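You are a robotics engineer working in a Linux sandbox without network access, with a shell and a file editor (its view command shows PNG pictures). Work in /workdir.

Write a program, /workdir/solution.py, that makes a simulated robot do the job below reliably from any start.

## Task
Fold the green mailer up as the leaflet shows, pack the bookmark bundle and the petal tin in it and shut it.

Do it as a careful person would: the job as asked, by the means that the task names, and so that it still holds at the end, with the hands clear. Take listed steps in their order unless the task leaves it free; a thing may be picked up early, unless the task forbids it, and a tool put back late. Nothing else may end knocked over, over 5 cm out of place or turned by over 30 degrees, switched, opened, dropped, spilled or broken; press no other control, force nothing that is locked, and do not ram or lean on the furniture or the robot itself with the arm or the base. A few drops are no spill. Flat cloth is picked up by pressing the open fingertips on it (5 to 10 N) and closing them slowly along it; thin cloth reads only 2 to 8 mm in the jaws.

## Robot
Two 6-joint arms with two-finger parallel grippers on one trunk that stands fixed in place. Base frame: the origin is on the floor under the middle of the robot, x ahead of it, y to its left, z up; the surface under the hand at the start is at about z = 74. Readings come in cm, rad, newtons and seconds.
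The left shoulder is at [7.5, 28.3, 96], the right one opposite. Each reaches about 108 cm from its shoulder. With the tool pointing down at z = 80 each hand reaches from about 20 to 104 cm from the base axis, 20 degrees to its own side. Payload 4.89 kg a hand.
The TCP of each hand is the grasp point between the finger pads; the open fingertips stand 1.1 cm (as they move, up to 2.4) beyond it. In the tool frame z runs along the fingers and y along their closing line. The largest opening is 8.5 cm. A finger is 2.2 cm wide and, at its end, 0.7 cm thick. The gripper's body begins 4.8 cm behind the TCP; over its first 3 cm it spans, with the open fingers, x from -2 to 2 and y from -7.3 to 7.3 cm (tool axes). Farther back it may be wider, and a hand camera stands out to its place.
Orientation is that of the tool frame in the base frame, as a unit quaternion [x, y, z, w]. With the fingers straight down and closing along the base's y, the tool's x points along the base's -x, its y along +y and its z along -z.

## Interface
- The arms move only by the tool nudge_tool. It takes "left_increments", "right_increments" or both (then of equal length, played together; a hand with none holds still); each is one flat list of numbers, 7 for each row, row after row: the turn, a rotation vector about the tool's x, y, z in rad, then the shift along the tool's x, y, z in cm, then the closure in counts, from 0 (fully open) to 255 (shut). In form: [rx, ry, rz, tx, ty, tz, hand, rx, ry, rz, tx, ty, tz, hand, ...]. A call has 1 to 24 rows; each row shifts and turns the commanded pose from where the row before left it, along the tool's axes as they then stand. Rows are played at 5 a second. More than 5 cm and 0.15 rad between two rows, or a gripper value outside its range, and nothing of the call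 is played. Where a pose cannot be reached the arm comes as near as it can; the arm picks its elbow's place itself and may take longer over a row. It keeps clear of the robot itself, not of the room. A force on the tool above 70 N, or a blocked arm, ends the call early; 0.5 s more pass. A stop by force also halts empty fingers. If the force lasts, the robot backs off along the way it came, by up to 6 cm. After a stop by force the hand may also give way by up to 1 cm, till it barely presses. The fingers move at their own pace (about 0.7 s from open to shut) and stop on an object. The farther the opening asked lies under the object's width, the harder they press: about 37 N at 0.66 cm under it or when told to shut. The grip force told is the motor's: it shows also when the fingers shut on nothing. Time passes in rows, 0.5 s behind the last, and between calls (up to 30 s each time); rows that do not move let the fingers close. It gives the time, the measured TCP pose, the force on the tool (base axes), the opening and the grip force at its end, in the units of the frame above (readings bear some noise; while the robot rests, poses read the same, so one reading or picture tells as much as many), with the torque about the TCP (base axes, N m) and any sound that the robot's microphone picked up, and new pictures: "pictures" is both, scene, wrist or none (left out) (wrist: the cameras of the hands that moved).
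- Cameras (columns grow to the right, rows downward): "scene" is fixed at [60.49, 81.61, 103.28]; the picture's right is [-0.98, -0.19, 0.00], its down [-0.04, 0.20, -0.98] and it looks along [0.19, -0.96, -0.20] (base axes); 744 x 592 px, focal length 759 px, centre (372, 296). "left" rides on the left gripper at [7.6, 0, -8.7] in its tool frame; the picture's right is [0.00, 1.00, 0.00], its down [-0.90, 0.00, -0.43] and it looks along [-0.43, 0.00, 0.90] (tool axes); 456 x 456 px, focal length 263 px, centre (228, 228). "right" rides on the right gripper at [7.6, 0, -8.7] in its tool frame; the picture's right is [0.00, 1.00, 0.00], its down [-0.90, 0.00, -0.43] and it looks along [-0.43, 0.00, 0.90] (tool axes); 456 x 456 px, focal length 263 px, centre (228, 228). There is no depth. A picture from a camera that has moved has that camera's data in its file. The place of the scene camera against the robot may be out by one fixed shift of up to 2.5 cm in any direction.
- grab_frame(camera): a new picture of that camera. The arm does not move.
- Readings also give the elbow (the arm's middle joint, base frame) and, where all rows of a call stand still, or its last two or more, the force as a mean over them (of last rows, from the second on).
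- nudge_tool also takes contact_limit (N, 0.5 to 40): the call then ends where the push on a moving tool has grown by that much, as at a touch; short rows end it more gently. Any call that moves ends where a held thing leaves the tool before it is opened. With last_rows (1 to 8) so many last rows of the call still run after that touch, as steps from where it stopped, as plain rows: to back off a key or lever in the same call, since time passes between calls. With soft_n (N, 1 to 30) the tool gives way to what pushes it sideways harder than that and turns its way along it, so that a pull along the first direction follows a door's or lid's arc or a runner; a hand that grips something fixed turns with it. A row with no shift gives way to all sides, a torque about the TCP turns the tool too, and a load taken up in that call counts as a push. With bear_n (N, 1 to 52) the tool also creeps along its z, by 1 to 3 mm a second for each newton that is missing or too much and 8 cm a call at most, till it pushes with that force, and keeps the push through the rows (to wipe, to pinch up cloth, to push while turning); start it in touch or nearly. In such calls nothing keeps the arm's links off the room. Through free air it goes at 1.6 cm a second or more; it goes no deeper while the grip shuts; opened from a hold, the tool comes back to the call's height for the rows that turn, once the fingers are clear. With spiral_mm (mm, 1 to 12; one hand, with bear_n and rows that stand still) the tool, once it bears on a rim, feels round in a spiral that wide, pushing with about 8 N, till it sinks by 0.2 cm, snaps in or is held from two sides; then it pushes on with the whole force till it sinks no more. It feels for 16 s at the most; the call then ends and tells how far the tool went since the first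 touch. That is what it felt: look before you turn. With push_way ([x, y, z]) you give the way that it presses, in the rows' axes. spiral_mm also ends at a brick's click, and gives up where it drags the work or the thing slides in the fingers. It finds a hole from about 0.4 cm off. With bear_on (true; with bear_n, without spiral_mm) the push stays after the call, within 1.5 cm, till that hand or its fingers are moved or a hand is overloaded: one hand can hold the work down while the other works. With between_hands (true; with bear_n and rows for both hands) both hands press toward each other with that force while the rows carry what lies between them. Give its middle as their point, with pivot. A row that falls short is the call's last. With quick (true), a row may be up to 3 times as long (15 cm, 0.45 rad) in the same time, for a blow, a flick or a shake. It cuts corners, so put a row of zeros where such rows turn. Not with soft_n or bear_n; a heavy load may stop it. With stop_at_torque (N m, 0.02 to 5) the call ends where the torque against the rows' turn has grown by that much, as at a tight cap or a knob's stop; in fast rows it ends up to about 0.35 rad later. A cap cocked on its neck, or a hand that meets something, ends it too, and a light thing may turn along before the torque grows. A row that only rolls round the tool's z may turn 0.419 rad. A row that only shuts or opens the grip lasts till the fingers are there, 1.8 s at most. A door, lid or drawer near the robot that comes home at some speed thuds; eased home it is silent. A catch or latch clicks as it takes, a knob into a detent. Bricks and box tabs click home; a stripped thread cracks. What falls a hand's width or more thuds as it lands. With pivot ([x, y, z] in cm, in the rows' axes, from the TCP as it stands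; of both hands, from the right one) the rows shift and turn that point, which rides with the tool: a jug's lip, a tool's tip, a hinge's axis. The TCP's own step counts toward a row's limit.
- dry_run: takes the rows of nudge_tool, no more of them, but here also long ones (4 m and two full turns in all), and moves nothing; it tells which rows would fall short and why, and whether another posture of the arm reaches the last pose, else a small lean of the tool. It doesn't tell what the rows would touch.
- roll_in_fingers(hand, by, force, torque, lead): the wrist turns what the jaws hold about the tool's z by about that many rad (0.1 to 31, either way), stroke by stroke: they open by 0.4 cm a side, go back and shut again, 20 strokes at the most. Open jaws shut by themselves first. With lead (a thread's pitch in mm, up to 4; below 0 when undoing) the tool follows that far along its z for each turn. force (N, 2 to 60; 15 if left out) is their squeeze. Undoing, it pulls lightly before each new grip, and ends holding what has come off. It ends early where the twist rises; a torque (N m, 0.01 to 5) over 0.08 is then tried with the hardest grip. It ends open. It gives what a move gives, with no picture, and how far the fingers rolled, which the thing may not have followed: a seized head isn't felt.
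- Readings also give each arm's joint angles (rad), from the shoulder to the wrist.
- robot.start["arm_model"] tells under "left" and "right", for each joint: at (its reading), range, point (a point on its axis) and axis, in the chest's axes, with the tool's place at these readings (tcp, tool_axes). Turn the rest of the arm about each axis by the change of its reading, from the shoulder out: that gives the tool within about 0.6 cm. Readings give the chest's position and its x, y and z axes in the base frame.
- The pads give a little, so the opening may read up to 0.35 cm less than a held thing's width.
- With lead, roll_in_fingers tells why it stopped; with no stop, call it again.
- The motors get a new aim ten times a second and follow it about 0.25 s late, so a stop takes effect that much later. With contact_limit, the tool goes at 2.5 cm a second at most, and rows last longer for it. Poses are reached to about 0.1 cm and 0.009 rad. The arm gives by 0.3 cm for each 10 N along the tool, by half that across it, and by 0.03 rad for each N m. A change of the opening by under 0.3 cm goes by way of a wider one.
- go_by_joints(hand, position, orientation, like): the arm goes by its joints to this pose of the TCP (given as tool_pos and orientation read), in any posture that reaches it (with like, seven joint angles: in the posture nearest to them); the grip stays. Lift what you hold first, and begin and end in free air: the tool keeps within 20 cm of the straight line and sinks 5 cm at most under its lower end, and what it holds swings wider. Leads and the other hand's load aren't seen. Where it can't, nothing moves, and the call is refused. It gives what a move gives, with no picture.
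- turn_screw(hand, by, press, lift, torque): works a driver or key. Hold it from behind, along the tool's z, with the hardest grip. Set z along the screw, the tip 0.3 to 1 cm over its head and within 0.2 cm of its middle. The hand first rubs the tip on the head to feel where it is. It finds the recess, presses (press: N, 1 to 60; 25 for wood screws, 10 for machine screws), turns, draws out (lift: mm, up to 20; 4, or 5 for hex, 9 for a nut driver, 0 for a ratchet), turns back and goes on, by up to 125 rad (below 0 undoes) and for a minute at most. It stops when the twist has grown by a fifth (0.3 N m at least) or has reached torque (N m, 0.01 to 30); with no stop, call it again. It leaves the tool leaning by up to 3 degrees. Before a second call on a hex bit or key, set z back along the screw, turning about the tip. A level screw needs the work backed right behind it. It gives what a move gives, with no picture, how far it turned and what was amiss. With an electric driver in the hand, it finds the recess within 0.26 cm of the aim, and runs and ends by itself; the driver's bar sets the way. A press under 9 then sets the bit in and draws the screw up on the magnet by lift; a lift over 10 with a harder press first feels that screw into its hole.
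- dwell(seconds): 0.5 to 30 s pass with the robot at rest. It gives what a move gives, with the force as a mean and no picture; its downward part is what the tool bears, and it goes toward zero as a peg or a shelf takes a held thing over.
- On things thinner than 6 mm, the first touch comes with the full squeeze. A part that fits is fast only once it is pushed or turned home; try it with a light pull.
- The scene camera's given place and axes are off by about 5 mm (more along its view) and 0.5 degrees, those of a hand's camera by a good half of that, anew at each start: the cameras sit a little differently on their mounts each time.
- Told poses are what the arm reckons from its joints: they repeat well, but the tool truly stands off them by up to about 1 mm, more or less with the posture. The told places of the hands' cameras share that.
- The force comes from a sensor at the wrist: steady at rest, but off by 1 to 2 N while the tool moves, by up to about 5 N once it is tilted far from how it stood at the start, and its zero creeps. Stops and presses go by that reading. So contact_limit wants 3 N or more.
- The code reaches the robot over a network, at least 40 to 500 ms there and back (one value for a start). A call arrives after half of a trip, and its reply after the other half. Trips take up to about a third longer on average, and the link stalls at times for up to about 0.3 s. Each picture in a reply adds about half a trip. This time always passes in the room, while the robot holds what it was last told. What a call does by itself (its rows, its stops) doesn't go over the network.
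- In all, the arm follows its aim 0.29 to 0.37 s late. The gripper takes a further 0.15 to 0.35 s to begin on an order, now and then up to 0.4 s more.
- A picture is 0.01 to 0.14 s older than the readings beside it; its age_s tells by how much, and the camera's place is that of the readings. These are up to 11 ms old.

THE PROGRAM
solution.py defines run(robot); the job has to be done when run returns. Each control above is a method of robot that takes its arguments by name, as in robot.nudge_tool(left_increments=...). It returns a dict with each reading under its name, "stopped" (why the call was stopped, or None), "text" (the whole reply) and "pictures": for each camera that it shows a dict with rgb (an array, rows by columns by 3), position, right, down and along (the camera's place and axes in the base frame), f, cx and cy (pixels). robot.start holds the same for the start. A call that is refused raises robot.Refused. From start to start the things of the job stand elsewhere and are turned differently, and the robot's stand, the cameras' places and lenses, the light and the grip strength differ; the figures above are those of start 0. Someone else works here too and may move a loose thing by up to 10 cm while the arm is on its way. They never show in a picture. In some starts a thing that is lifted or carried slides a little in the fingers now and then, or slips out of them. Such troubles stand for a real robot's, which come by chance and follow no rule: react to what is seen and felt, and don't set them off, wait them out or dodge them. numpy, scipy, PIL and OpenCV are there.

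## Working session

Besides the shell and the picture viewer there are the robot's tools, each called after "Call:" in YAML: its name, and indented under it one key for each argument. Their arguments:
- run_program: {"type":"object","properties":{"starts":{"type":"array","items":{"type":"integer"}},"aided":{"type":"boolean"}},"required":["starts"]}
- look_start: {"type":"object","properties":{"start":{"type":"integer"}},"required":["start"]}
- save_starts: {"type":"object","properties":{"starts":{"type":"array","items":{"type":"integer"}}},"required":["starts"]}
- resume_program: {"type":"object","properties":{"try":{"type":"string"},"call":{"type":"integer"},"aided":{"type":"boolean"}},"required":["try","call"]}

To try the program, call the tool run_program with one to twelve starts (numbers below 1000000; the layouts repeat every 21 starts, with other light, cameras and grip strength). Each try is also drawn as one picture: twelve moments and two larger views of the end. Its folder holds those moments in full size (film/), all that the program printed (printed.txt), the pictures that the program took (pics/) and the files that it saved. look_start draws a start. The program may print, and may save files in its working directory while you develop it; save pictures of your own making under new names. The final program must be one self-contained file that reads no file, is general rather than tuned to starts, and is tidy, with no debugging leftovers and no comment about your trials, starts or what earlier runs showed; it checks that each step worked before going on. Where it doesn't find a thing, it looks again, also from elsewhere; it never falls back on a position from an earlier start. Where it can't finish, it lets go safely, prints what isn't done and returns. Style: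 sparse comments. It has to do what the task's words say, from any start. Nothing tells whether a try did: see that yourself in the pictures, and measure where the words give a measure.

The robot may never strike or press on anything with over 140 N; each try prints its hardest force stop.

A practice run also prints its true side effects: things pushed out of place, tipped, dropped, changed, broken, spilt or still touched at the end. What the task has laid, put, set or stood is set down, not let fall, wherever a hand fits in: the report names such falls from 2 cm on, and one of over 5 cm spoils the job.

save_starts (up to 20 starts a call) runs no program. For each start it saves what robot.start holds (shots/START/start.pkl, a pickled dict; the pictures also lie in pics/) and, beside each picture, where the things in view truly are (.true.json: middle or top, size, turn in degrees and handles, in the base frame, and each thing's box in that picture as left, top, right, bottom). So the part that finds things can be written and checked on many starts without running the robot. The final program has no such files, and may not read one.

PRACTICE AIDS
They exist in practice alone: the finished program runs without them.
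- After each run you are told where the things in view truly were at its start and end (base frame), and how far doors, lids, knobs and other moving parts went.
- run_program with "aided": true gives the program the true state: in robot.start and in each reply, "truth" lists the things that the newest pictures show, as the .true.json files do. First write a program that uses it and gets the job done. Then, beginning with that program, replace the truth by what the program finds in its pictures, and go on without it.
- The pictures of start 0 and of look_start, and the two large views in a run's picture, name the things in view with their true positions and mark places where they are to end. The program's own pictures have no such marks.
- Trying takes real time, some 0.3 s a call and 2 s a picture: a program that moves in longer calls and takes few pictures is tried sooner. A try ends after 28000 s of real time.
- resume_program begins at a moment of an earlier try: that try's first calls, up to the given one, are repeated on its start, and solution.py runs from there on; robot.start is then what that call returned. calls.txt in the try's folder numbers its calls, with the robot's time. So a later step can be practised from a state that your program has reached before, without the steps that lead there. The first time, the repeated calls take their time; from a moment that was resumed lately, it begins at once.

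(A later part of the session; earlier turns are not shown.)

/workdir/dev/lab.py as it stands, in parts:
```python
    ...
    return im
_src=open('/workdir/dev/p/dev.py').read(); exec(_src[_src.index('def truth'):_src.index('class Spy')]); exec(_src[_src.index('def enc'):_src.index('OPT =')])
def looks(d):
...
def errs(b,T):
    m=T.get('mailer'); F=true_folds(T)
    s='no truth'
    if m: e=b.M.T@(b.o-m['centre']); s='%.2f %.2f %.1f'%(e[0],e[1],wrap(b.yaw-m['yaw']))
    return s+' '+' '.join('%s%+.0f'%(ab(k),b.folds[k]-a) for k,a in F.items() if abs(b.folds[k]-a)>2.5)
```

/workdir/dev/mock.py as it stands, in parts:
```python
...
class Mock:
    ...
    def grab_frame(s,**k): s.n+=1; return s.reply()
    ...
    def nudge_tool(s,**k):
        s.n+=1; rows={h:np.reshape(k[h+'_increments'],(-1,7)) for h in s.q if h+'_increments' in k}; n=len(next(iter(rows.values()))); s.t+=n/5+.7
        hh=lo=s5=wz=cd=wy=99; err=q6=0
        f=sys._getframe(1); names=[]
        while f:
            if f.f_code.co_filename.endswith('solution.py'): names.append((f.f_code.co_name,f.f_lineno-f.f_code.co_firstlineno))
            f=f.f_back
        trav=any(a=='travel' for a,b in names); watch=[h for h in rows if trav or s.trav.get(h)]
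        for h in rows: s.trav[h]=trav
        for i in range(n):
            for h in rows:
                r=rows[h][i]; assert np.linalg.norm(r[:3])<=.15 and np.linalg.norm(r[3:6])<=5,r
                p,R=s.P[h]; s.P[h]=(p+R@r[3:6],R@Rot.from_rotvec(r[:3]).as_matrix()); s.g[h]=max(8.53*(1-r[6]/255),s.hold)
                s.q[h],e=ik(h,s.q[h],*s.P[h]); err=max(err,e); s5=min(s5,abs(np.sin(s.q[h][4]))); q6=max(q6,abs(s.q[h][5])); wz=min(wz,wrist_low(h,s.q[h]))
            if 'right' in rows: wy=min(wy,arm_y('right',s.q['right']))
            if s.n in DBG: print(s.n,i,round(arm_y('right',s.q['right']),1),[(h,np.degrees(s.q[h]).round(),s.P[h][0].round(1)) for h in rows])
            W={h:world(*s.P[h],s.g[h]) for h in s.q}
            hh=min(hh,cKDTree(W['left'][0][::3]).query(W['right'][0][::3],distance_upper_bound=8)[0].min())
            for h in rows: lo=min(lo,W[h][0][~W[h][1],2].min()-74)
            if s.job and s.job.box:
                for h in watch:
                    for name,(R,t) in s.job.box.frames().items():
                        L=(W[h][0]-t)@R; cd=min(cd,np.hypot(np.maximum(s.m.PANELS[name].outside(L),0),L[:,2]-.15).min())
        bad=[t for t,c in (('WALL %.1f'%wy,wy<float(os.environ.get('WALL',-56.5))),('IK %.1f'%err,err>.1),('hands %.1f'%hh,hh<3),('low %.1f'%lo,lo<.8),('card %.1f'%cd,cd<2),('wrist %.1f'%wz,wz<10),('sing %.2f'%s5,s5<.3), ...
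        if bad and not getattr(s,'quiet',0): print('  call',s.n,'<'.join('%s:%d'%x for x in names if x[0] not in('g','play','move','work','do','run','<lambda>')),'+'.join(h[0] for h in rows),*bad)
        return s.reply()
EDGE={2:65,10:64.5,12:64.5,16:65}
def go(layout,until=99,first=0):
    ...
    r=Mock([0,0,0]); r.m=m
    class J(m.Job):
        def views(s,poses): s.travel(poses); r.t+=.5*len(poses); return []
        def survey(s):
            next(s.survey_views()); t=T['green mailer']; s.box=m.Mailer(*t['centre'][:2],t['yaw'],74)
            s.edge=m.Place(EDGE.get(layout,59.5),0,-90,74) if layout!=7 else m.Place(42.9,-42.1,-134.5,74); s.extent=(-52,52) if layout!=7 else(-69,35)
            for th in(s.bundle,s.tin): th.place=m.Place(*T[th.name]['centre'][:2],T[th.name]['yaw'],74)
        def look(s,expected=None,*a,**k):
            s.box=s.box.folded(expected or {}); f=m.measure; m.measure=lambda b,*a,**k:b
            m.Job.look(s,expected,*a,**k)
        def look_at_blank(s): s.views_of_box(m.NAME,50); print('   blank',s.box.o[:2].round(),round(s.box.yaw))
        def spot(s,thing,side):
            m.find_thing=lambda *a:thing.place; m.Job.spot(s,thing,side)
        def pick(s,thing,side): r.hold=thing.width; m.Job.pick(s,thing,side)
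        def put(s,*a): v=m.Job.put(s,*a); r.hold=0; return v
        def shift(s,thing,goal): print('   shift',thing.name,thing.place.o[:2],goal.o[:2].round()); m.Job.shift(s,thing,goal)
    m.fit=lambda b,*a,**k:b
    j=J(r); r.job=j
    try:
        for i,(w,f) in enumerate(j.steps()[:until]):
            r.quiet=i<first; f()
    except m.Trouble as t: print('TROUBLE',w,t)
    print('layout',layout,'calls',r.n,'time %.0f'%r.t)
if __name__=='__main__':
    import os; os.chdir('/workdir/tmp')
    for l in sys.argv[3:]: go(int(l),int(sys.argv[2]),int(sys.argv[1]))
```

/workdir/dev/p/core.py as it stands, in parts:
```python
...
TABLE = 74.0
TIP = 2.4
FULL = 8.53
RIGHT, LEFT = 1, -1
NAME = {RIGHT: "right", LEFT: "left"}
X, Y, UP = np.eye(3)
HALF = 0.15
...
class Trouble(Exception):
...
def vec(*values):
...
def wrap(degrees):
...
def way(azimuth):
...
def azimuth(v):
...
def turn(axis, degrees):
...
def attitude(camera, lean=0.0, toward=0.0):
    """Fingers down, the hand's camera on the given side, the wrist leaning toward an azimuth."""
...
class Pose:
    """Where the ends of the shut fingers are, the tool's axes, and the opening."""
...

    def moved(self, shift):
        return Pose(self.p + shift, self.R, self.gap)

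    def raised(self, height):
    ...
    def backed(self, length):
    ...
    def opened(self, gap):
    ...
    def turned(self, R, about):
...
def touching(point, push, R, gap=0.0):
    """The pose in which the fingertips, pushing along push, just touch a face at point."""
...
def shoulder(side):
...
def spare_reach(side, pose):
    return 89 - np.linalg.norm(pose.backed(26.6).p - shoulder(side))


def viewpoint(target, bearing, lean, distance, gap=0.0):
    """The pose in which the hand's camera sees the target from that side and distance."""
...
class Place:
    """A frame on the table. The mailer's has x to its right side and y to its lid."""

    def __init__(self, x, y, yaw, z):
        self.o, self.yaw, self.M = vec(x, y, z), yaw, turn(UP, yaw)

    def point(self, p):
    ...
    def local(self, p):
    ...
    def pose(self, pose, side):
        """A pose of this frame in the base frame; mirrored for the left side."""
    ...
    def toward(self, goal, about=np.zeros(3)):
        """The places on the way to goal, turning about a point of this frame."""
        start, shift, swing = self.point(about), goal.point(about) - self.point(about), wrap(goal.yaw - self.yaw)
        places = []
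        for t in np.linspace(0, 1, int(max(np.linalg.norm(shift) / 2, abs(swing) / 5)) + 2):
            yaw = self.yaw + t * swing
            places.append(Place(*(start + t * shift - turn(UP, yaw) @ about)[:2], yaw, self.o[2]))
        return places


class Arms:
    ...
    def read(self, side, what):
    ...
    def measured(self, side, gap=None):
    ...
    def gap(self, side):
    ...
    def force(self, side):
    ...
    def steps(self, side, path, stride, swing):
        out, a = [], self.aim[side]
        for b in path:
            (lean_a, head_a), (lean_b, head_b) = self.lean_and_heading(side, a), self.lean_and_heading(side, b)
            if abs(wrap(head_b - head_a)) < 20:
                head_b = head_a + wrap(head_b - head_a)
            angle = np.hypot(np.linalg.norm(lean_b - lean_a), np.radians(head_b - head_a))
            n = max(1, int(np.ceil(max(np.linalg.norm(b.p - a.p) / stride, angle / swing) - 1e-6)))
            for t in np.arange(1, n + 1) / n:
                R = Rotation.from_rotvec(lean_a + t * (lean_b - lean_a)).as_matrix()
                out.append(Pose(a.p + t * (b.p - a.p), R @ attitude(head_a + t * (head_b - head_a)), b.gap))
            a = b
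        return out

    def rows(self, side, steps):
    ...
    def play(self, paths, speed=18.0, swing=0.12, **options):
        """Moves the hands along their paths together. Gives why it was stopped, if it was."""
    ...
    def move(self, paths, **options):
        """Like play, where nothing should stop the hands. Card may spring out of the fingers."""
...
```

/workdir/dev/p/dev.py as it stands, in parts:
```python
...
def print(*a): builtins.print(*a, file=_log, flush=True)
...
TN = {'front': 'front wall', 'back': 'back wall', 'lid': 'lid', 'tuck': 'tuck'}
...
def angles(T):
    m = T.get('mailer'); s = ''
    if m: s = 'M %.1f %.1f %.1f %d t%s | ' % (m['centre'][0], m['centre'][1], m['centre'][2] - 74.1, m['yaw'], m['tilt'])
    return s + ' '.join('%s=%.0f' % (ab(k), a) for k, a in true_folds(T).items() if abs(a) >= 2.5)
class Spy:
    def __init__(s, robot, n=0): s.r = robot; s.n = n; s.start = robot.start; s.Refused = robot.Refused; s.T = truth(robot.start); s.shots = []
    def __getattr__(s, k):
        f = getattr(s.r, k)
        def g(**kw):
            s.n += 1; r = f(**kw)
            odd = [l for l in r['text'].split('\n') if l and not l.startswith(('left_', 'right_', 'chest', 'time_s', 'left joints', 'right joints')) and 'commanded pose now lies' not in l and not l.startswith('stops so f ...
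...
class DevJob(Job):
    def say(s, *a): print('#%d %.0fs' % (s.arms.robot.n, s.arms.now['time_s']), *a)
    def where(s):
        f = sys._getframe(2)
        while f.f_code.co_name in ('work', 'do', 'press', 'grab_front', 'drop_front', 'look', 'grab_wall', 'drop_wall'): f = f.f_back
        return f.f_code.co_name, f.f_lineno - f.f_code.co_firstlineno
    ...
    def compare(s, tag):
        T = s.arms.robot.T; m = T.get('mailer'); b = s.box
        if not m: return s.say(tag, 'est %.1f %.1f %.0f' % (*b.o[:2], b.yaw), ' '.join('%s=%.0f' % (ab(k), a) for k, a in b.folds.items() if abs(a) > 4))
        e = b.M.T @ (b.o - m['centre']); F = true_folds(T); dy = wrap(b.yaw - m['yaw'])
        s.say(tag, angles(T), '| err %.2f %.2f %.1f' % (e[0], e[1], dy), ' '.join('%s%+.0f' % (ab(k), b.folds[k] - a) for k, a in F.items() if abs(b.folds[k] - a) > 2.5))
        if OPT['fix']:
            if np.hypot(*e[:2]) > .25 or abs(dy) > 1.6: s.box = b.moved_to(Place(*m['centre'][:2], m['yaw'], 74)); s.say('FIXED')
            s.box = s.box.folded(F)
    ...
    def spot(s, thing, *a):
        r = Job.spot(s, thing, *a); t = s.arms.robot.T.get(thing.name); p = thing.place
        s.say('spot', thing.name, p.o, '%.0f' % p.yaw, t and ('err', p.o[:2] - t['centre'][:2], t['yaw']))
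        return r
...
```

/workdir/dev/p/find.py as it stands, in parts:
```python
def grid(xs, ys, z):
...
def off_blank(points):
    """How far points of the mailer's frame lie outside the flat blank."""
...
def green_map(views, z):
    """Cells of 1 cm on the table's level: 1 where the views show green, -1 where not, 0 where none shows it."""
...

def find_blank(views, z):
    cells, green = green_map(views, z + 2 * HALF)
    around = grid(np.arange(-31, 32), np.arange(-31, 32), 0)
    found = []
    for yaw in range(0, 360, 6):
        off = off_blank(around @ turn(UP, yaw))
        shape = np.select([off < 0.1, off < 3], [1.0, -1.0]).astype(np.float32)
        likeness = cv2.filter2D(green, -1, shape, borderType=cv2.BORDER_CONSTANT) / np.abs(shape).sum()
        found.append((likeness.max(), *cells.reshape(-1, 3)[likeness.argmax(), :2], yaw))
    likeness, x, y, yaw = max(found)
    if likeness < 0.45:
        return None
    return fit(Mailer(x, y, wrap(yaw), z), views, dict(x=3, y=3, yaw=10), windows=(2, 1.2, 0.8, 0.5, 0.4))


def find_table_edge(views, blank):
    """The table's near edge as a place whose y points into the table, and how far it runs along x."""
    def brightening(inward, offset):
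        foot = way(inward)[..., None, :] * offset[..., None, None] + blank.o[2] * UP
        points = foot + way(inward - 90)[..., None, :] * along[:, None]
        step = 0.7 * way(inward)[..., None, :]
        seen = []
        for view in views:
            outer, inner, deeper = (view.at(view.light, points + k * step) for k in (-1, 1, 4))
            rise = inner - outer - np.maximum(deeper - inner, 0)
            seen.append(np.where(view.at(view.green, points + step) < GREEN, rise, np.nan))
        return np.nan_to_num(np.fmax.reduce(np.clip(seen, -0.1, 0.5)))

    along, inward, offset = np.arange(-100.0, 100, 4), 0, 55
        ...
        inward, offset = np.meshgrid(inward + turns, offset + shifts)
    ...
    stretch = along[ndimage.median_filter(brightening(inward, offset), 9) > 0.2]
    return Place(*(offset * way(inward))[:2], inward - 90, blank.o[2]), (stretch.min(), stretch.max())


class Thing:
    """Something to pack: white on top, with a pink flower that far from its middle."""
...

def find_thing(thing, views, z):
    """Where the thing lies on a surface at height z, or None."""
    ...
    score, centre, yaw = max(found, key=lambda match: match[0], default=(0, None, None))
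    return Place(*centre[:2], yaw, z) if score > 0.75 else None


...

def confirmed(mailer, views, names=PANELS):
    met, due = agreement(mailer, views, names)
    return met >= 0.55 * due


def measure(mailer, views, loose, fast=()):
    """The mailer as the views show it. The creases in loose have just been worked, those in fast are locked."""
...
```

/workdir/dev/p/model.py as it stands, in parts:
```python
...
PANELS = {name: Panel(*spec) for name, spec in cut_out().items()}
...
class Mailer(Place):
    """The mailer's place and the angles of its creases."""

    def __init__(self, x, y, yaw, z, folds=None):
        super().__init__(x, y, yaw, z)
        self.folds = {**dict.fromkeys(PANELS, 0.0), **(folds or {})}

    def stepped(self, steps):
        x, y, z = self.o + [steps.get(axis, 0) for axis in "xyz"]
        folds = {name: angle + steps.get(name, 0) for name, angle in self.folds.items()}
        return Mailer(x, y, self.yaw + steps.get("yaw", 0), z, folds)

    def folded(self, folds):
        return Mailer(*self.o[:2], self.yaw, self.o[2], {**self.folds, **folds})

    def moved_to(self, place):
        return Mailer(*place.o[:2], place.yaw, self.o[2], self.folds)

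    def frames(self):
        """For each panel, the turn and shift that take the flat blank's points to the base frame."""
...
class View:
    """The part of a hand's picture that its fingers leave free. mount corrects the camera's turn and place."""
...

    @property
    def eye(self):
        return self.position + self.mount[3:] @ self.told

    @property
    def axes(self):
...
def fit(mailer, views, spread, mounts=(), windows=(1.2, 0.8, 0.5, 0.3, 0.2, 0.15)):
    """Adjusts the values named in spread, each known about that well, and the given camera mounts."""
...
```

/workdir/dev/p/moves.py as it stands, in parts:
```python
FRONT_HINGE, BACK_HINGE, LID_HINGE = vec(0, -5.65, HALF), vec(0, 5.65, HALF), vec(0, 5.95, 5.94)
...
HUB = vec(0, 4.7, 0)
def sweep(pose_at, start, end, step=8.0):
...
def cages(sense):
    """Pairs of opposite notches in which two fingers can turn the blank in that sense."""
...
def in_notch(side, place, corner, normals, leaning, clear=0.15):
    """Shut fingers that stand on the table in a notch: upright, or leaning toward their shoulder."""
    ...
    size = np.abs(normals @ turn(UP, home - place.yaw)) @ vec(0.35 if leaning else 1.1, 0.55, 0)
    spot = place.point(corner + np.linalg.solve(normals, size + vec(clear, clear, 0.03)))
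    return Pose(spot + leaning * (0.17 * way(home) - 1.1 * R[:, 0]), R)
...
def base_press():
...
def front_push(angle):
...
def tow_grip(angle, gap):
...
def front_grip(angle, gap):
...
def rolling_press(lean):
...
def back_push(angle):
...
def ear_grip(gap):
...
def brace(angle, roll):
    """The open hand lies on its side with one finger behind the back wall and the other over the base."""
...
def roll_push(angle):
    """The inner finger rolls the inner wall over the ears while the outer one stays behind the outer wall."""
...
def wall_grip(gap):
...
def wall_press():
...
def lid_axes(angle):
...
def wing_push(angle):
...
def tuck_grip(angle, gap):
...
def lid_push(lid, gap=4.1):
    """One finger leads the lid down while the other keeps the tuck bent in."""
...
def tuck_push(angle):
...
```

```bash
cd /workdir; cp -r dev/p dev/p_041; cat > dev/p/job.py <<'EOF'


SURVEY = [((72, 32), 0, 32, 56), ((88, 18), 0, 30, 48), ((80, 45), 50, 30, 48), ((52, 52), 60, 30, 48)]
OVERHANG_DEPTH, TURNING_DEPTH, WORK_DEPTH = 5.5, 15.0, 9.5
LATCHED = {"outer": 90, "top": 81, "inner": 98, "front ear": 90, "back ear": 90}
CARD, WALL = 0.32, 0.94


class Job:
    def __init__(self, robot):
        self.arms = Arms(robot)
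        self.mounts = {side: np.zeros(6) for side in NAME}
        self.box = self.edge = self.extent = None
        self.fast = {}
        self.bundle = Thing("bookmark bundle", 13.0, 4.5, 1.7, 3.9)
        self.tin = Thing("petal tin", 5.2, 5.2, 1.9, 0.0)

    def steps(self):
        return [
            ("find the mailer and the things to pack", self.survey),
            ("make room for folding", self.make_room),
            ("bring the mailer to the table's edge", self.bring_blank),
            ("raise the front wall", self.raise_front),
            ("raise the back wall", self.raise_back),
            ("turn the ears in", self.turn_ears),
            ("roll the side walls over the ears", self.roll_sides),
            ("pack the bookmark bundle", lambda: self.pack(self.bundle, CARD)),
            ("pack the petal tin", lambda: self.pack(self.tin, CARD + self.bundle.height)),
            ("fold the lid's wings and tuck flap", self.fold_lid_flaps),
            ("shut the lid", self.shut_lid),
        ]

    def insist(self, done, action, failure, tries=3):
        """Repeats an action, which ends with a look at the mailer, till it has worked."""
        for _ in range(tries):
            if done():
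                return
            try:
                action()
            except Setback:
                self.let_go()
                self.look()
        if not done():
            raise Trouble(failure)

    # Moving

    def work(self, paths, **options):
        self.arms.move({side: [self.box.pose(pose, side) for pose in path] for side, path in paths.items()}, **options)

    def do(self, side, *path, **options):
        self.work({side: path}, **options)

    def press(self, side, pose, newtons):
        self.do(side, pose.raised(5), pose.raised(1))
        self.do(side, pose.raised(-newtons / STIFFNESS), speed=2.5)

    def check_grip(self, side, thickness):
        if not thickness - 0.2 < self.arms.gap(side) < thickness + 0.4:
            raise Setback("the grip missed")

    def let_go(self):
        free = {side: self.arms.measured(side, min(self.arms.gap(side) + 2.5, FULL)) for side in NAME}
        self.arms.play({side: [pose, pose, pose, pose.backed(8)] for side, pose in free.items()}, speed=10)

    def travel(self, goals):
        """Takes hands to poses high above the table, rising first."""
        paths = {}
        for side, goal in goals.items():
            aim = self.arms.aim[side]
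            paths[side] = [aim.raised(max(0, TABLE + 18 - aim.p[2])), goal]
        self.arms.move(paths, speed=24, swing=0.145)

    def rest(self, *sides):
        self.travel({side: Pose(vec(46, 42 if side == LEFT else -35, TABLE + 24), attitude(180)) for side in sides})

    def within_reach(self, side, pose):
        """The table may end at a wall, which the right forearm has to stay off."""
        wall = max(self.extent[1], self.edge.local(vec(70, -58, 0))[0])
        return spare_reach(side, pose) > 0 and (side == LEFT or self.edge.local(pose.wrist)[0] + 19 < wall)

    def work_place(self, depth, turned=0.0):
        """A place that far inside the table's edge, between the arms, with the front wall toward the robot."""
        lateral = self.edge.local(vec(70, 6, 0))[0]
        return Place(*self.edge.point(vec(lateral, depth, 0))[:2], self.edge.yaw + turned)

    # Looking

    def views(self, poses):
        self.travel(poses)
        return [View(self.arms.robot.grab_frame(camera=NAME[side])["pictures"][NAME[side]], self.mounts[side])
                for side in poses]

    def survey_views(self):
        for (x, y), inward, lean, distance in SURVEY:
            yield self.views({side: viewpoint(vec(x, -y * side, TABLE), 180 - inward * side, lean, distance)
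                              for side in NAME})

    def views_of_box(self, sides, distance):
        target = self.box.point(vec(0, 3, 3))
        return self.views({side: viewpoint(target, 180 + 45 * side, 32, distance) for side in sides})

    def look(self, expected=None, sides=NAME, distance=42):
        expected = expected or {}
        self.box = self.box.folded(expected)
        for farther in (0, 0, 10):
            views = self.views_of_box(sides, distance + farther)
            box = measure(self.box, views, expected, self.fast)
            if confirmed(box, views, share=0.45):
                moved, self.box = np.linalg.norm(box.o - self.box.o), box
                if moved < 4:
                    return views
        raise Trouble("the mailer can't be made out")

    def look_at_blank(self):
        self.box = find_blank(self.views_of_box(NAME, 50))
        self.box = self.box or next(filter(None, map(find_blank, self.survey_views())), None)
        if not self.box:
            raise Trouble("the mailer is out of sight")

    def survey(self):
        views = []
        for more in self.survey_views():
            views += more
            self.box = find_blank(views)
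            self.edge, self.extent = self.box and find_table_edge(views, self.box) or (None, None)
            for thing in (self.bundle, self.tin):
                thing.place = thing.place or find_thing(thing, more)
            if self.edge and self.bundle.place and self.tin.place:
                return
        raise Trouble("not everything is in sight")

    def calibrate(self):
        """Finds how the cameras sit on the hands, from views all round the flat blank."""
        views = []
        for side in NAME:
            self.rest(-side)
            for bearing, lean in ((-90 * side, 6), (180, 12), (90 * side, 6)):
                views += self.views({side: viewpoint(self.box.point(HUB), bearing, lean, 37)})
        self.box = fit(self.box, views, dict(x=2, y=2, yaw=5), list(self.mounts.values()))
        self.rest(LEFT)

    # Handling the things to pack

    def spot(self, thing):
        """Finds the thing from close by, searching the table where it has gone. Gives the hand and its way home."""
        for _ in range(4):
            top = thing.place.point(thing.height * UP)
            side = min(NAME, key=lambda side: np.linalg.norm(top - shoulder(side)))
            home = azimuth(vec(40, -20 * side, 0) - top)
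            poses = [viewpoint(top, home, lean, 26, FULL) for lean in (5, 15, 25, 35, 45)]
            self.rest(-side)
            place = find_thing(thing, self.views({side: next((pose for pose in poses if self.within_reach(side, pose)), poses[-1])}))
            if place and np.linalg.norm(place.o - thing.place.o) < 4:
                thing.place = place
                return side, home
            thing.place = place or next(filter(None, (find_thing(thing, views) for views in self.survey_views())), thing.place)
        raise Trouble(f"the {thing.name} is out of sight")

    def draw_near(self, thing, side, home, length):
        """Pulls the thing toward home with leaning fingertips behind it."""
        behind = ((thing.place.o - thing.place.point(thing.rim)) @ way(home)).max() + 1
        start = touching(thing.place.o - behind * way(home) + 0.4 * UP, -UP, attitude(home, 33, home), 2.5)
        end = start.moved((length + 1) * way(home))
        self.arms.move({side: [start.moved(vec(0, 0, 6) + 2 * way(home))]})
        self.arms.play({side: [start.raised(3), start, end]}, contact_limit=10)
        self.arms.move({side: [self.arms.aim[side].moved(3 * UP - way(home))]})

    def pick(self, thing):
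        """Grips the thing from straight above and gives the hand that holds it."""
        for _ in range(6):
            side, home = self.spot(thing)
            place = thing.place
            camera = home if thing.round else min(place.yaw, place.yaw + 180, key=lambda yaw: abs(wrap(yaw - home)))
            grip = touching(place.point(0.6 * UP), -UP, attitude(camera), thing.width).opened(FULL)
            short = next((k for k in range(20) if self.within_reach(side, grip.moved(k * way(home) + 6 * UP))), 20)
            if short:
                self.draw_near(thing, side, home, short + 2)
                thing.place = Place(*(place.o + (short + 2) * way(home))[:2], place.yaw)
                continue
            self.arms.move({side: [grip.raised(4)]})
            if not self.arms.play({side: [grip]}, contact_limit=6):
                self.arms.play({side: [grip.opened(0)]})
                if abs(self.arms.gap(side) - thing.width) < 0.6:
                    return side
            free = self.arms.aim[side].opened(FULL)
            self.arms.move({side: [free, free.raised(5)]})
        raise Trouble(f"the {thing.name} can't be gripped")

    def carry(self, thing, side, *path):
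        """Sets the held thing down at the end of the path; or back where it was, if it meets something too high."""
        path = [self.arms.aim[side], *path]
        for way_there in (path, path[::-1]):
            self.arms.play({side: way_there[1:-1]}, speed=14)
            if self.arms.gap(side) > 1:
                self.arms.play({side: [way_there[-1].raised(-1)]}, speed=2.5, contact_limit=4)
            if self.arms.gap(side) < 1 or self.arms.measured(side).p[2] < way_there[-1].p[2] + 1:
                break
        free = self.arms.measured(side, thing.width + 0.8)
        thing.place = Place(*free.p[:2], thing.place.yaw)
        self.arms.move({side: [free, free, free.raised(9)]}, speed=10)

    def room_at(self, points):
        """How far points lie from all that the mailer and the hands will sweep over."""
        work = self.work_place(WORK_DEPTH).local(points)
        room = [off_blank(place.local(points)) for place in self.route()]
        room.append(np.linalg.norm(work[..., :2], axis=-1) - 28)
        room.append(np.hypot(np.maximum(np.abs(work[..., 0]) - 32, 0), work[..., 1]) - 3)
        return np.min(room, axis=0)

    def in_the_way(self, thing):
        return self.room_at(thing.place.point(thing.rim)).min() < 1.5

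    def set_aside(self, thing, other):
        side = self.pick(thing)
        grip, rim = self.arms.aim[side], thing.place.point(thing.rim) - thing.place.o
        spots = self.edge.point(grid(np.arange(self.extent[0], self.extent[1]), np.arange(32), 0)).reshape(-1, 3)
        on_table = self.edge.local(spots[:, None] + rim).min(axis=1)[:, :2] > (self.extent[0] + 2, 3)
        spots = spots[on_table.all(axis=1) & (np.linalg.norm(spots - other.place.o, axis=1) > 16)]
        ends = [grip.moved(spot - thing.place.o) for spot in spots[self.room_at(spots[:, None] + rim).min(axis=1) > 3]]
        ends = [end for end in ends if self.within_reach(side, end.raised(16))] or [grip]
        end = min(ends, key=lambda end: np.linalg.norm(end.p - grip.p))
        self.carry(thing, side, grip.raised(1.2), end.raised(1.2), end)

    def make_room(self):
        for thing, other in itertools.permutations((self.bundle, self.tin)):
            for _ in range(4):
                if self.in_the_way(thing):
                    self.set_aside(thing, other)
                    self.spot(thing)
            if self.in_the_way(thing):
                raise Trouble(f"no room for the {thing.name}")

    # Sliding the flat blank

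    def route(self):
        """The blank's way to the table's edge. A long turn is made close to the edge, clear of what stands behind."""
        goal = self.work_place(OVERHANG_DEPTH)
        stops, swing = [self.box, goal], wrap(goal.yaw - self.box.yaw)
        if abs(swing) > 50:
            hub, yaws = self.work_place(TURNING_DEPTH).o, (self.box.yaw, goal.yaw - 40 * np.sign(swing))
            stops[1:1] = [Place(*(hub - turn(UP, yaw) @ HUB)[:2], yaw) for yaw in yaws]
        return [self.box] + [place for a, b in zip(stops, stops[1:]) for place in a.toward(b, HUB)[1:]]

    def followed(self, route, fingers):
        """The part of the route that these fingers can follow. Leaning ones would climb the card pushing outward."""
        farthest = dict.fromkeys(NAME, np.inf)
        for i, place in enumerate(route):
            tips = {side: in_notch(side, place, *finger) for side, finger in fingers.items()}
            if abs(wrap(azimuth(tips[LEFT].p - tips[RIGHT].p) - 90)) > 80:
                return route[:i]
            for side, tip in tips.items():
                distance = -spare_reach(side, tip)
                outward = fingers[side][-1] and distance > farthest[side] + 1
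                if outward or not self.within_reach(side, tip.raised(8)) or self.edge.local(tip.p)[1] < -5:
                    return route[:i]
                farthest[side] = min(farthest[side], distance)
        return route

    def slide_blank(self):
        """Cages the blank between two fingers that press lightly on the table, and slides it as far as they can."""
        def paths(places, lift=0.0, **options):
            return {side: [in_notch(side, place, *finger, **options).raised(lift - depth[side]) for place in places]
                    for side, finger in fingers.items()}

        route, depth = self.route(), dict.fromkeys(NAME, 0.14)
        pairs = cages(np.sign(wrap(route[-1].yaw - route[0].yaw)) or 1)
        choices = [{RIGHT: (*right, leaning == RIGHT), LEFT: (*left, leaning == LEFT)}
                   for leaning in (None, RIGHT, LEFT) for right, left in pairs]
        fingers = max(choices, key=lambda fingers: len(self.followed(route, fingers)))
        route = self.followed(route, fingers)
        if len(route) < 2:
            raise Trouble("the mailer is out of reach")
        self.travel({side: path[0] for side, path in paths(route[:1], 8, clear=1.2).items()})
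        free = {side: self.arms.force(side)[2] for side in NAME}
        self.arms.move(paths(route[:1], clear=1.2), speed=8)
        for side in NAME:
            depth[side] += np.clip((3 + free[side] - self.arms.force(side)[2]) / STIFFNESS, -0.08, 0.12)
        self.arms.move(paths(route[:1] * 2 + route), speed=8)
        self.arms.move(paths(route[-1:], 4, clear=1.2), speed=10)
        self.box = self.box.moved_to(route[-1])

    def lies_at(self, goal, across, deep, degrees):
        lateral, depth, _ = goal.local(self.box.o)
        return abs(lateral) < across and abs(depth) < deep and abs(wrap(self.box.yaw - goal.yaw)) < degrees

    def at_the_edge(self):
        return self.lies_at(self.work_place(OVERHANG_DEPTH), 3, 1.8, 10)

    def bring_blank(self):
        for _ in range(10):
            self.look_at_blank()
            if self.at_the_edge():
                return self.calibrate()
            try:
                self.slide_blank()
            except Setback:
                self.let_go()
        raise Trouble("the mailer doesn't follow the fingers")

    # Folding the box

    def folded(self, name, degrees):
        return self.box.folds[name] >= degrees

    def push_front(self):
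        if not self.at_the_edge():
            self.bring_blank()
        hold, start = base_press(), front_push(-28)
        self.work({LEFT: [hold.raised(8)], RIGHT: [start.moved(vec(0, -5, 12))]})
        self.press(LEFT, hold, 20)
        self.do(RIGHT, start.moved(-5 * Y), start, speed=10)
        self.do(RIGHT, *sweep(front_push, -28, 140), *[front_push(140)] * 2)
        self.do(RIGHT, *sweep(front_push, 140, 60, 12), front_push(60).moved(vec(4, -4, 8)))
        self.do(LEFT, hold.raised(6), speed=10)
        self.look({"front": 72})

    def raise_front(self):
        self.insist(lambda: self.folded("front", 50), self.push_front, "the front wall stays down")

    def tow(self, goal):
        """Slides the mailer by its front wall."""
        def pull():
            angle = self.box.folds["front"] - 3
            self.rest(RIGHT)
            self.travel({LEFT: self.box.pose(tow_grip(angle, 5).backed(9).raised(6), LEFT)})
            self.do(LEFT, tow_grip(angle, 5).backed(9), tow_grip(angle, 5), tow_grip(angle, 0), speed=10)
            self.check_grip(LEFT, CARD)
            self.arms.move({LEFT: [place.pose(tow_grip(angle, 0), LEFT) for place in self.box.toward(goal)]}, speed=10)
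            self.box = self.box.moved_to(goal)
            self.do(LEFT, tow_grip(angle, 3.5), tow_grip(angle, 3.5).backed(9), speed=10)
            self.look({"front": angle})

        self.insist(lambda: self.lies_at(goal, 2.5, 2, 7), pull, "the mailer can't be slid")

    def push_back(self):
        self.tow(self.work_place(WORK_DEPTH - 0.5, -120))
        start, leans = back_push(-6), [pose.raised(-1.1) for pose in sweep(rolling_press, 15, 48, 5)]
        self.rest(RIGHT)
        self.work({LEFT: [rolling_press(15).raised(12)], RIGHT: [start.moved(vec(0, 5, 14))]})
        self.press(LEFT, rolling_press(15), 22)
        self.work({RIGHT: [start.moved(4 * Y), start], LEFT: leans}, speed=12)
        self.do(RIGHT, *sweep(back_push, 0, 138, 5.5))
        self.do(RIGHT, *sweep(back_push, 138, 100), back_push(100).moved(8 * Y), back_push(100).moved(vec(0, 14, 12)))
        self.do(LEFT, *leans[::-1], rolling_press(10).raised(-1.1))
        self.do(LEFT, rolling_press(10).raised(12), speed=10)
        self.look({"back": 64, "front": 58})

    def raise_back(self):
        self.insist(lambda: self.folded("back", 48), self.push_back, "the back wall stays down")

    def square_up(self):
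        self.tow(self.work_place(WORK_DEPTH))
        self.rest(RIGHT, LEFT)

    def grab_front(self, side, angle):
        self.do(side, front_grip(angle, 5).backed(9))
        self.do(side, front_grip(angle, 5), front_grip(angle, 0), speed=10)
        self.check_grip(side, CARD)

    def drop_front(self, side, angle):
        self.do(side, front_grip(angle, 0), front_grip(angle, 3.5), front_grip(angle, 3.5).backed(9), speed=10)

    def push_ears(self, side):
        self.square_up()
        self.grab_front(-side, self.box.folds["front"])
        self.do(-side, front_grip(82, 0).raised(-0.6), speed=5)
        for name, push, back in (("back ear", back_ear_push, 12), ("front ear", front_ear_push, 8)):
            if not self.folded((name, side), 76):
                self.do(side, push(-35).backed(back), push(-35))
                self.do(side, *sweep(push, -35, 165, 9.6))
                self.do(side, *sweep(push, 165, 68, 14), push(68).backed(back))
        self.drop_front(-side, 75)
        self.look({("back ear", side): 85, ("front ear", side): 85, "front": 73, "back": 58})

    def turn_ears(self):
        for side in (LEFT, RIGHT):
            self.insist(lambda: self.folded(("back ear", side), 76) and self.folded(("front ear", side), 76),
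                        lambda: self.push_ears(side), "an ear stays out")

    def square_walls(self):
        """Leaves the left hand holding the left ears together, with both walls upright."""
        self.grab_front(LEFT, self.box.folds["front"])
        self.work({RIGHT: [brace(50, 19).backed(9).raised(8), brace(50, 19).backed(9)],
                   LEFT: [front_grip(92, 0).raised(-0.5)]})
        self.do(RIGHT, *sweep(lambda angle: brace(angle, 19), 50, 87, 6), speed=10)
        free = self.arms.force(RIGHT)[2]
        for depth in (0.3, 0.6, 0.85, 1.1, 1.35):
            self.do(RIGHT, *[brace(87, 12).raised(-depth)] * 2, swing=0.05, speed=3)
            if self.arms.force(RIGHT)[2] > free + 9:
                break
        self.do(LEFT, front_grip(92, 0), front_grip(92, 3), front_grip(92, 3).backed(9), speed=10)
        self.do(LEFT, ear_grip(2.6).backed(9))
        self.do(LEFT, ear_grip(2.6).raised(0.8), ear_grip(2.6).raised(-0.6), speed=8)
        self.do(LEFT, *[ear_grip(0).raised(-0.6)] * 3)
        self.do(RIGHT, brace(82, 20), brace(82, 20).backed(9), brace(82, 20).backed(9).raised(8), speed=10)
        self.check_grip(LEFT, CARD)
        self.grab_front(RIGHT, 92)
        self.do(RIGHT, *[front_grip(86, 0)] * 3, swing=0.04)
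        self.drop_front(RIGHT, 86)
        self.look({"front": 86, "back": 87, ("back ear", LEFT): 90, ("front ear", LEFT): 90}, [RIGHT], 32)
        if not all(82 < self.box.folds[name] < 93 for name in ("front", "back")):
            raise Setback("the walls aren't upright")

    def roll_side(self, side, hold, pivot):
        """Leaves the hand clamping the rolled wall. The other hand holds the mailer, and tilts a flat flap up."""
        if self.folded(("outer", side), 25):
            start = 70
            self.do(side, roll_push(start).moved(vec(10, -4, 10)), roll_push(start).moved(vec(10, 0, 0.5)))
        else:
            start, under = 5, Pose(vec(20.3, -0.5, 0.65), attitude(-90, 45, 0))
            tilted = hold.turned(turn(Y, np.degrees(3.8 / (21.5 + pivot))), pivot * X)
            self.do(side, under.moved(vec(4, -4, 20)))
            self.work({side: [under.moved(vec(4, 0, 10)), under.moved(4 * X)], -side: [tilted]})
            self.do(side, under, speed=10)
            self.do(-side, hold.raised(-0.5), speed=5, swing=0.04)
            self.do(side, *sweep(flap_push, 15, 92, 6))
        self.do(side, *sweep(roll_push, start, 180, 6.5))
        for lift in (0, 0.3, 0.6):
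            self.do(side, *[roll_push(180).opened(0).raised(lift)] * 3)
            if self.arms.gap(side) < WALL + 0.15:
                break
        self.check_grip(side, WALL)

    def latch(self, side):
        clamp = roll_push(180)
        self.do(side, *[clamp.opened(2)] * 2, clamp.opened(2).backed(7), speed=10)
        self.press(side, wall_press(), 15)
        self.do(side, wall_press().raised(4), speed=10)

    def latched(self, side):
        return self.folded(("outer", side), 82) and self.box.folds["top", side] + self.box.folds["inner", side] > 165

    def roll_open_sides(self):
        self.square_up()
        held = next(filter(self.latched, NAME), None)
        if held:
            self.do(held, roll_push(180).opened(2.8).backed(8))
            self.do(held, roll_push(180).opened(2.8), *[roll_push(180).opened(0)] * 2, speed=10)
        else:
            held = RIGHT
            self.square_walls()
            self.roll_side(RIGHT, ear_grip(0), 21.5)
            self.do(LEFT, ear_grip(0), ear_grip(2), ear_grip(2), ear_grip(2).backed(9), speed=10)
        self.roll_side(-held, roll_push(180).opened(0), 9.47)
        self.latch(-held)
        self.latch(held)
        self.box = self.box.folded(self.latched_folds() | {"front": 86, "back": 86})
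        self.look()

    @staticmethod
    def latched_folds():
        return {(name, side): angle for name, angle in LATCHED.items() for side in NAME}

    def roll_sides(self):
        self.insist(lambda: all(map(self.latched, NAME)), self.roll_open_sides, "a side wall doesn't latch", 4)
        self.fast = self.latched_folds()
        self.box = self.box.folded(self.fast)

    # Packing

    def pack(self, thing, height):
        R = attitude(-90) if thing.round else attitude(0, 5, -90)
        inside = touching(vec(0, -0.1, height + 0.6), -UP, R, thing.width).opened(0)
        above = inside.raised(8.5 - height)
        for _ in range(4):
            self.tow(self.work_place(WORK_DEPTH))
            side = self.pick(thing)
            beside = above.moved(vec(20, -3, 0))
            path = [self.box.pose(pose, side) for pose in (beside.raised(-6), beside, above.moved(-1.5 * Y), above, inside)]
            self.carry(thing, side, self.arms.aim[side].raised(1.2), *path)
            self.arms.move({side: [self.arms.aim[side].moved(self.box.M @ vec(4 * side, -8, 6))]})
            place = find_thing(thing, self.look(), TABLE + height)
            if place and (np.abs(self.box.local(place.point(thing.rim))[:, :2]) < (8.8, 5.9)).all():
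                return
        raise Trouble(f"the {thing.name} doesn't get in")

    # Shutting

    def grab_wall(self, side):
        self.do(side, wall_grip(2.8).backed(8))
        self.do(side, wall_grip(2.8), wall_grip(0), wall_grip(0).raised(-0.4), speed=10)
        self.check_grip(side, WALL)

    def drop_wall(self, side):
        self.do(side, wall_grip(0), wall_grip(2.8), wall_grip(2.8), wall_grip(2.8).backed(8), speed=10)

    def push_wing(self, side):
        R, t = self.box.frames()["lid"]
        lean = (self.box.local(R @ (PANELS["lid"].corners[0] + 6 * Y) + t) - LID_HINGE - 6 * lid_axes(-3)[0]) * Y
        start = wing_push(-25).moved(lean)
        self.do(side, start.moved(vec(5, -8, 4)), start.moved(vec(5, 0, 2)), start)
        self.do(side, *[pose.moved(lean) for pose in sweep(wing_push, -25, 175, 7)])
        self.do(side, *[pose.moved(lean) for pose in sweep(wing_push, 175, 75, 12)], wing_push(75).moved(vec(3, -8, 2)))

    def bend_tuck(self):
        start, end = tuck_grip(self.box.folds["tuck"], 3.5), tuck_grip(50, 3)
        self.do(LEFT, start.moved(vec(8, -9, 3)), start.moved(vec(5, -4, 6)), start.backed(6))
        self.do(LEFT, start, start.opened(0), start.opened(0), speed=10)
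        self.check_grip(LEFT, CARD)
        self.do(LEFT, *sweep(lambda angle: tuck_grip(angle, 0), self.box.folds["tuck"], 82, 5.2))
        self.do(LEFT, *sweep(lambda angle: tuck_grip(angle, 0), 82, 50, 7), end, end, end.backed(7), end.backed(7).raised(8))

    def push_lid_flaps(self):
        self.square_up()
        self.grab_wall(LEFT)
        if not self.folded(("wing", RIGHT), 78):
            self.push_wing(RIGHT)
        self.grab_wall(RIGHT)
        self.drop_wall(LEFT)
        if not self.folded(("wing", LEFT), 78):
            self.push_wing(LEFT)
        if not self.folded("tuck", 28):
            self.bend_tuck()
        self.drop_wall(RIGHT)
        self.look({("wing", RIGHT): 87, ("wing", LEFT): 88, "tuck": 41, "lid": -2, "back": 89})

    def fold_lid_flaps(self):
        self.insist(lambda: all(self.folded(("wing", side), 78) for side in NAME) and self.folded("tuck", 28),
                    self.push_lid_flaps, "a flap of the lid stays out")

    def push_lid(self):
        self.rest(RIGHT)
        self.press(RIGHT, wall_press(), 18)
        self.do(LEFT, tuck_push(30).raised(6), tuck_push(30))
        self.do(LEFT, *sweep(tuck_push, 30, 105), speed=8)
        self.do(LEFT, *sweep(lid_push, -3, 90, 2.7), speed=8)
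        self.do(LEFT, lid_push(90).raised(8), speed=10)
        self.do(RIGHT, wall_press().raised(8), speed=10)
        self.look({"lid": 91, "tuck": 87})

    def shut_lid(self):
        self.insist(lambda: self.folded("lid", 175 - self.box.folds["back"]), self.push_lid, "the lid stays open", 1)


def run(robot):
    job = Job(robot)
    steps = job.steps()
    for i, (_, step) in enumerate(steps):
        try:
            step()
        except (Trouble, robot.Refused) as trouble:
            job.let_go()
            print(f"Gave up: {trouble}. Not done: {'; '.join(what for what, _ in steps[i:])}.")
            return
EOF
python3 - <<'EOF'
import re
s=open('/workdir/dev/p/core.py').read()
s=s.replace('Stopped','Setback').replace("FULL = 8.53\n","FULL = 8.53\nSTIFFNESS = 20.0\n")
s=s.replace('''    def moved(self, shift):''','''    @property
    def wrist(self):
        return self.p - 26.6 * self.R[:, 2]

    def moved(self, shift):''').replace('pose.backed(26.6).p','pose.wrist')
s=s.replace("def __init__(self, x, y, yaw, z):\n        self.o, self.yaw, self.M = vec(x, y, z)","def __init__(self, x, y, yaw):\n        self.o, self.yaw, self.M = vec(x, y, TABLE)").replace("[:2], yaw, self.o[2]))","[:2], yaw))")
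open('/workdir/dev/p/core.py','w').write(s)
s=open('/workdir/dev/p/model.py').read()
s=s.replace("def __init__(self, x, y, yaw, z, folds=None):\n        super().__init__(x, y, yaw, z)","def __init__(self, x, y, yaw, folds=None):\n        super().__init__(x, y, yaw)")
s=s.replace('''        x, y, z = self.o + [steps.get(axis, 0) for axis in "xyz"]
''','''        x, y = self.o[:2] + [steps.get(axis, 0) for axis in "xy"]
''').replace('steps.get("yaw", 0), z, folds)','steps.get("yaw", 0), folds)').replace("self.yaw, self.o[2], {**self.folds, **folds})","self.yaw, self.folds | folds)").replace("place.yaw, self.o[2], self.folds)","place.yaw, self.folds)")
open('/workdir/dev/p/model.py','w').write(s)
s=open('/workdir/dev/p/find.py').read()
s=s.replace("def find_blank(views, z):\n    cells, green = green_map(views, z + 2 * HALF)","def find_blank(views):\n    cells, green = green_map(views, TABLE + 2 * HALF)").replace("wrap(yaw), z), views","wrap(yaw)), views")
s=s.replace("blank.o[2] * UP","TABLE * UP").replace("inward - 90, blank.o[2])","inward - 90)").replace("def find_thing(thing, views, z):","def find_thing(thing, views, z=TABLE):").replace("Place(*centre[:2], yaw, z)","Place(*centre[:2], yaw)")
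s=s.replace("def confirmed(mailer, views, names=PANELS):","def confirmed(mailer, views, names=PANELS, share=0.55):").replace("met >= 0.55 * due","met >= share * due")
open('/workdir/dev/p/find.py','w').write(s)
s=open('/workdir/dev/p/moves.py').read()
s=s.replace("vec(clear, clear, 0.03)","vec(clear, clear, 0)")
open('/workdir/dev/p/moves.py','w').write(s)
s=open('/workdir/dev/p/dev.py').read()
s=s.replace("m['yaw'], 74))","m['yaw']))").replace("'look', 'grab_wall', 'drop_wall')","'look', 'grab_wall', 'drop_wall', '<lambda>')")
s=s.replace('''    return out
def angles(T):''','''    m = T.get('mailer')
    if m and 'back' not in out and m['tilt'] < 3:
        seen = [k for k in ('lid', ('back ear', 1), ('back ear', -1), ('wing', 1), ('wing', -1)) if TN[k] in T and (k == 'lid' or k[0] != 'wing' or 'lid' in out)]
        def miss(B):
            fr = Mailer(*m['centre'][:2], m['yaw'], out | {'back': B}).frames()
            return sum(np.sum((fr[k][0] @ (PANELS[k].corners.min(0) + PANELS[k].corners.max(0)) / 2 + fr[k][1] - T[TN[k]]['centre']) ** 2) for k in seen)
        if seen and any(T[TN[k]]['centre'][2] > 75 for k in seen): out['back'] = min(np.arange(40, 100, 1.), key=miss)
    return out
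def angles(T):''')
s=s.replace('''    def look_at_blank(s):''','''    def let_go(s):
        e = sys.exc_info()[1]; s.say('SETBACK', e, '<'.join('%s:%d' % (f.f_code.co_name, n - f.f_code.co_firstlineno) for f, n in list(traceback.walk_tb(e.__traceback__))[::-1] if f.f_code.co_name not in ('move', 'work', 'do', '<lambda>', 'insist')) if e else '', 'g %.2f %.2f' % (s.arms.gap(1), s.arms.gap(-1))); Job.let_go(s)
    def draw_near(s, *a): s.say('draw_near', *a[1:]); Job.draw_near(s, *a)
    def look_at_blank(s):''')
s=s.replace("t and ('err', p.o[:2] - t['centre'][:2], t['yaw']))","'err %s %.0f' % (p.o[:2] - t['centre'][:2], 0 if thing.round else wrap(p.yaw - t['yaw'])) if t else '')").replace("thing.name, p.o, ","thing.name[-6:], p.o[:2], ")
open('/workdir/dev/p/dev.py','w').write(s)
s=open('/workdir/dev/mock.py').read()
s=s[:s.index('    class J(m.Job)')]+'''    class J(m.Job):
        def views(s,poses): s.travel(poses); r.t+=.5*len(poses); return []
        def survey(s):
            sv=s.survey_views(); next(sv)
            if os.environ.get('SURVEY'): list(sv)
            t=T['green mailer']; s.box=m.Mailer(*t['centre'][:2],t['yaw'])
            s.edge=m.Place(EDGE.get(layout,59.5),0,-90) if layout!=7 else m.Place(42.9,-42.1,-134.5); s.extent=((-50,68) if layout in(3,8,13,16) else (-60,58)) if layout!=7 else(-69,51)
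            if os.environ.get('SHORT'): s.extent=(-50,68)
            for th in(s.bundle,s.tin): th.place=m.Place(*T[th.name]['centre'][:2],T[th.name]['yaw'])
        def look_at_blank(s): s.views_of_box(m.NAME,50); r.quiet or print('   blank',s.box.o[:2].round(),round(s.box.yaw))
        def check_grip(s,*a): pass
        def pick(s,thing): r.hold=thing.width; return m.Job.pick(s,thing)
        def carry(s,thing,*a): p=thing.place.o[:2].round(); m.Job.carry(s,thing,*a); r.hold=0; r.quiet or print('   carry',thing.name,p,thing.place.o[:2].round())
        def draw_near(s,*a): r.quiet or print('   draw',a[1:]); m.Job.draw_near(s,*a)
    m.fit=m.measure=lambda b,*a,**k:b
    m.confirmed=lambda *a,**k:True
    m.find_thing=lambda th,v,z=74:th.place if z==74 else j.box
    j=J(r); r.job=j
    try:
        for i,(w,f) in enumerate(j.steps()[:until]):
            r.quiet=i<first; f()
    except m.Trouble as t: print('TROUBLE',w,t)
    print('layout',layout,'calls',r.n,'time %.0f'%r.t)
if __name__=='__main__':
    import os; os.chdir('/workdir/tmp')
    for l in sys.argv[3:]: go(int(l),int(sys.argv[2]),int(sys.argv[1]))
'''
s=s.replace("'do','run','<lambda>')","'do','run','<lambda>','insist')")
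open('/workdir/dev/mock.py','w').write(s)
EOF
cd dev; ./mk final; SURVEY=1 python3 mock.py 0 11 2 2>&1 | cut -c1-130
```

```text
   draw (-1, np.float64(-178.58441216922054), 11)
   carry bookmark bundle [90. 21.] [91. 40.]
   blank [82. -6.] 145
  call 22 slide_blank:16<bring_blank:6 l+r card 0.7
   blank [81. 11.] 173
  call 28 slide_blank:16<bring_blank:6 l+r card 0.7
   blank [76.  9.] -126
  call 34 slide_blank:16<bring_blank:6 l+r card 0.6
   blank [70.  6.] -90
  call 50 push_front:6<raise_front:1 r low -2.5 wrist 9.3
  call 51 push_front:7<raise_front:1 r hands 2.9 low -2.5 wrist 9.3
  call 52 push_front:7<raise_front:1 r hands 2.9
  call 53 push_front:8<raise_front:1 r hands 2.9
  call 58 pull:4<tow:13<push_back:1<raise_back:1 l card 0.1
  call 67 push_back:6<raise_back:1 l+r low -2.6
  call 68 push_back:7<raise_back:1 r low -0.4
  call 71 push_back:9<raise_back:1 l low 0.3
  call 76 pull:4<tow:13<square_up:1<push_ears:1<turn_ears:2 l card 0.1
  call 85 push_ears:6<turn_ears:2 l card 0.1
  call 97 push_ears:6<turn_ears:2 r card 0.1
  call 108 square_walls:3<roll_open_sides:8<roll_sides:1 l+r sing 0.29
  call 109 square_walls:3<roll_open_sides:8<roll_sides:1 l+r sing 0.29
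  call 110 square_walls:5<roll_open_sides:8<roll_sides:1 r wrist 9.9 sing 0.20
  call 111 square_walls:8<roll_open_sides:8<roll_sides:1 r sing 0.22
  call 112 square_walls:8<roll_open_sides:8<roll_sides:1 r low 0.7 sing 0.22
  call 113 square_walls:8<roll_open_sides:8<roll_sides:1 r low 0.4 wrist 9.9 sing 0.22
  call 114 square_walls:8<roll_open_sides:8<roll_sides:1 r low 0.2 wrist 9.7 sing 0.22
  call 115 square_walls:8<roll_open_sides:8<roll_sides:1 r low -0.1 wrist 9.4 sing 0.22
  call 120 square_walls:15<roll_open_sides:8<roll_sides:1 r sing 0.21
  call 121 grab_front:1<square_walls:17<roll_open_sides:8<roll_sides:1 r sing 0.29
   carry bookmark bundle [91. 40.] [74.  6.]
   draw (1, np.float64(151.37807200362087), 3)
   carry petal tin [ 72. -38.] [74.  6.]
  call 182 push_wing:4<push_lid_flaps:4<fold_lid_flaps:1 r card 1.9
  call 200 press:1<push_lid:2<shut_lid:1 r card 1.2
  call 202 push_lid:3<shut_lid:1 l card 0.8
layout 2 calls 208 time 561
```

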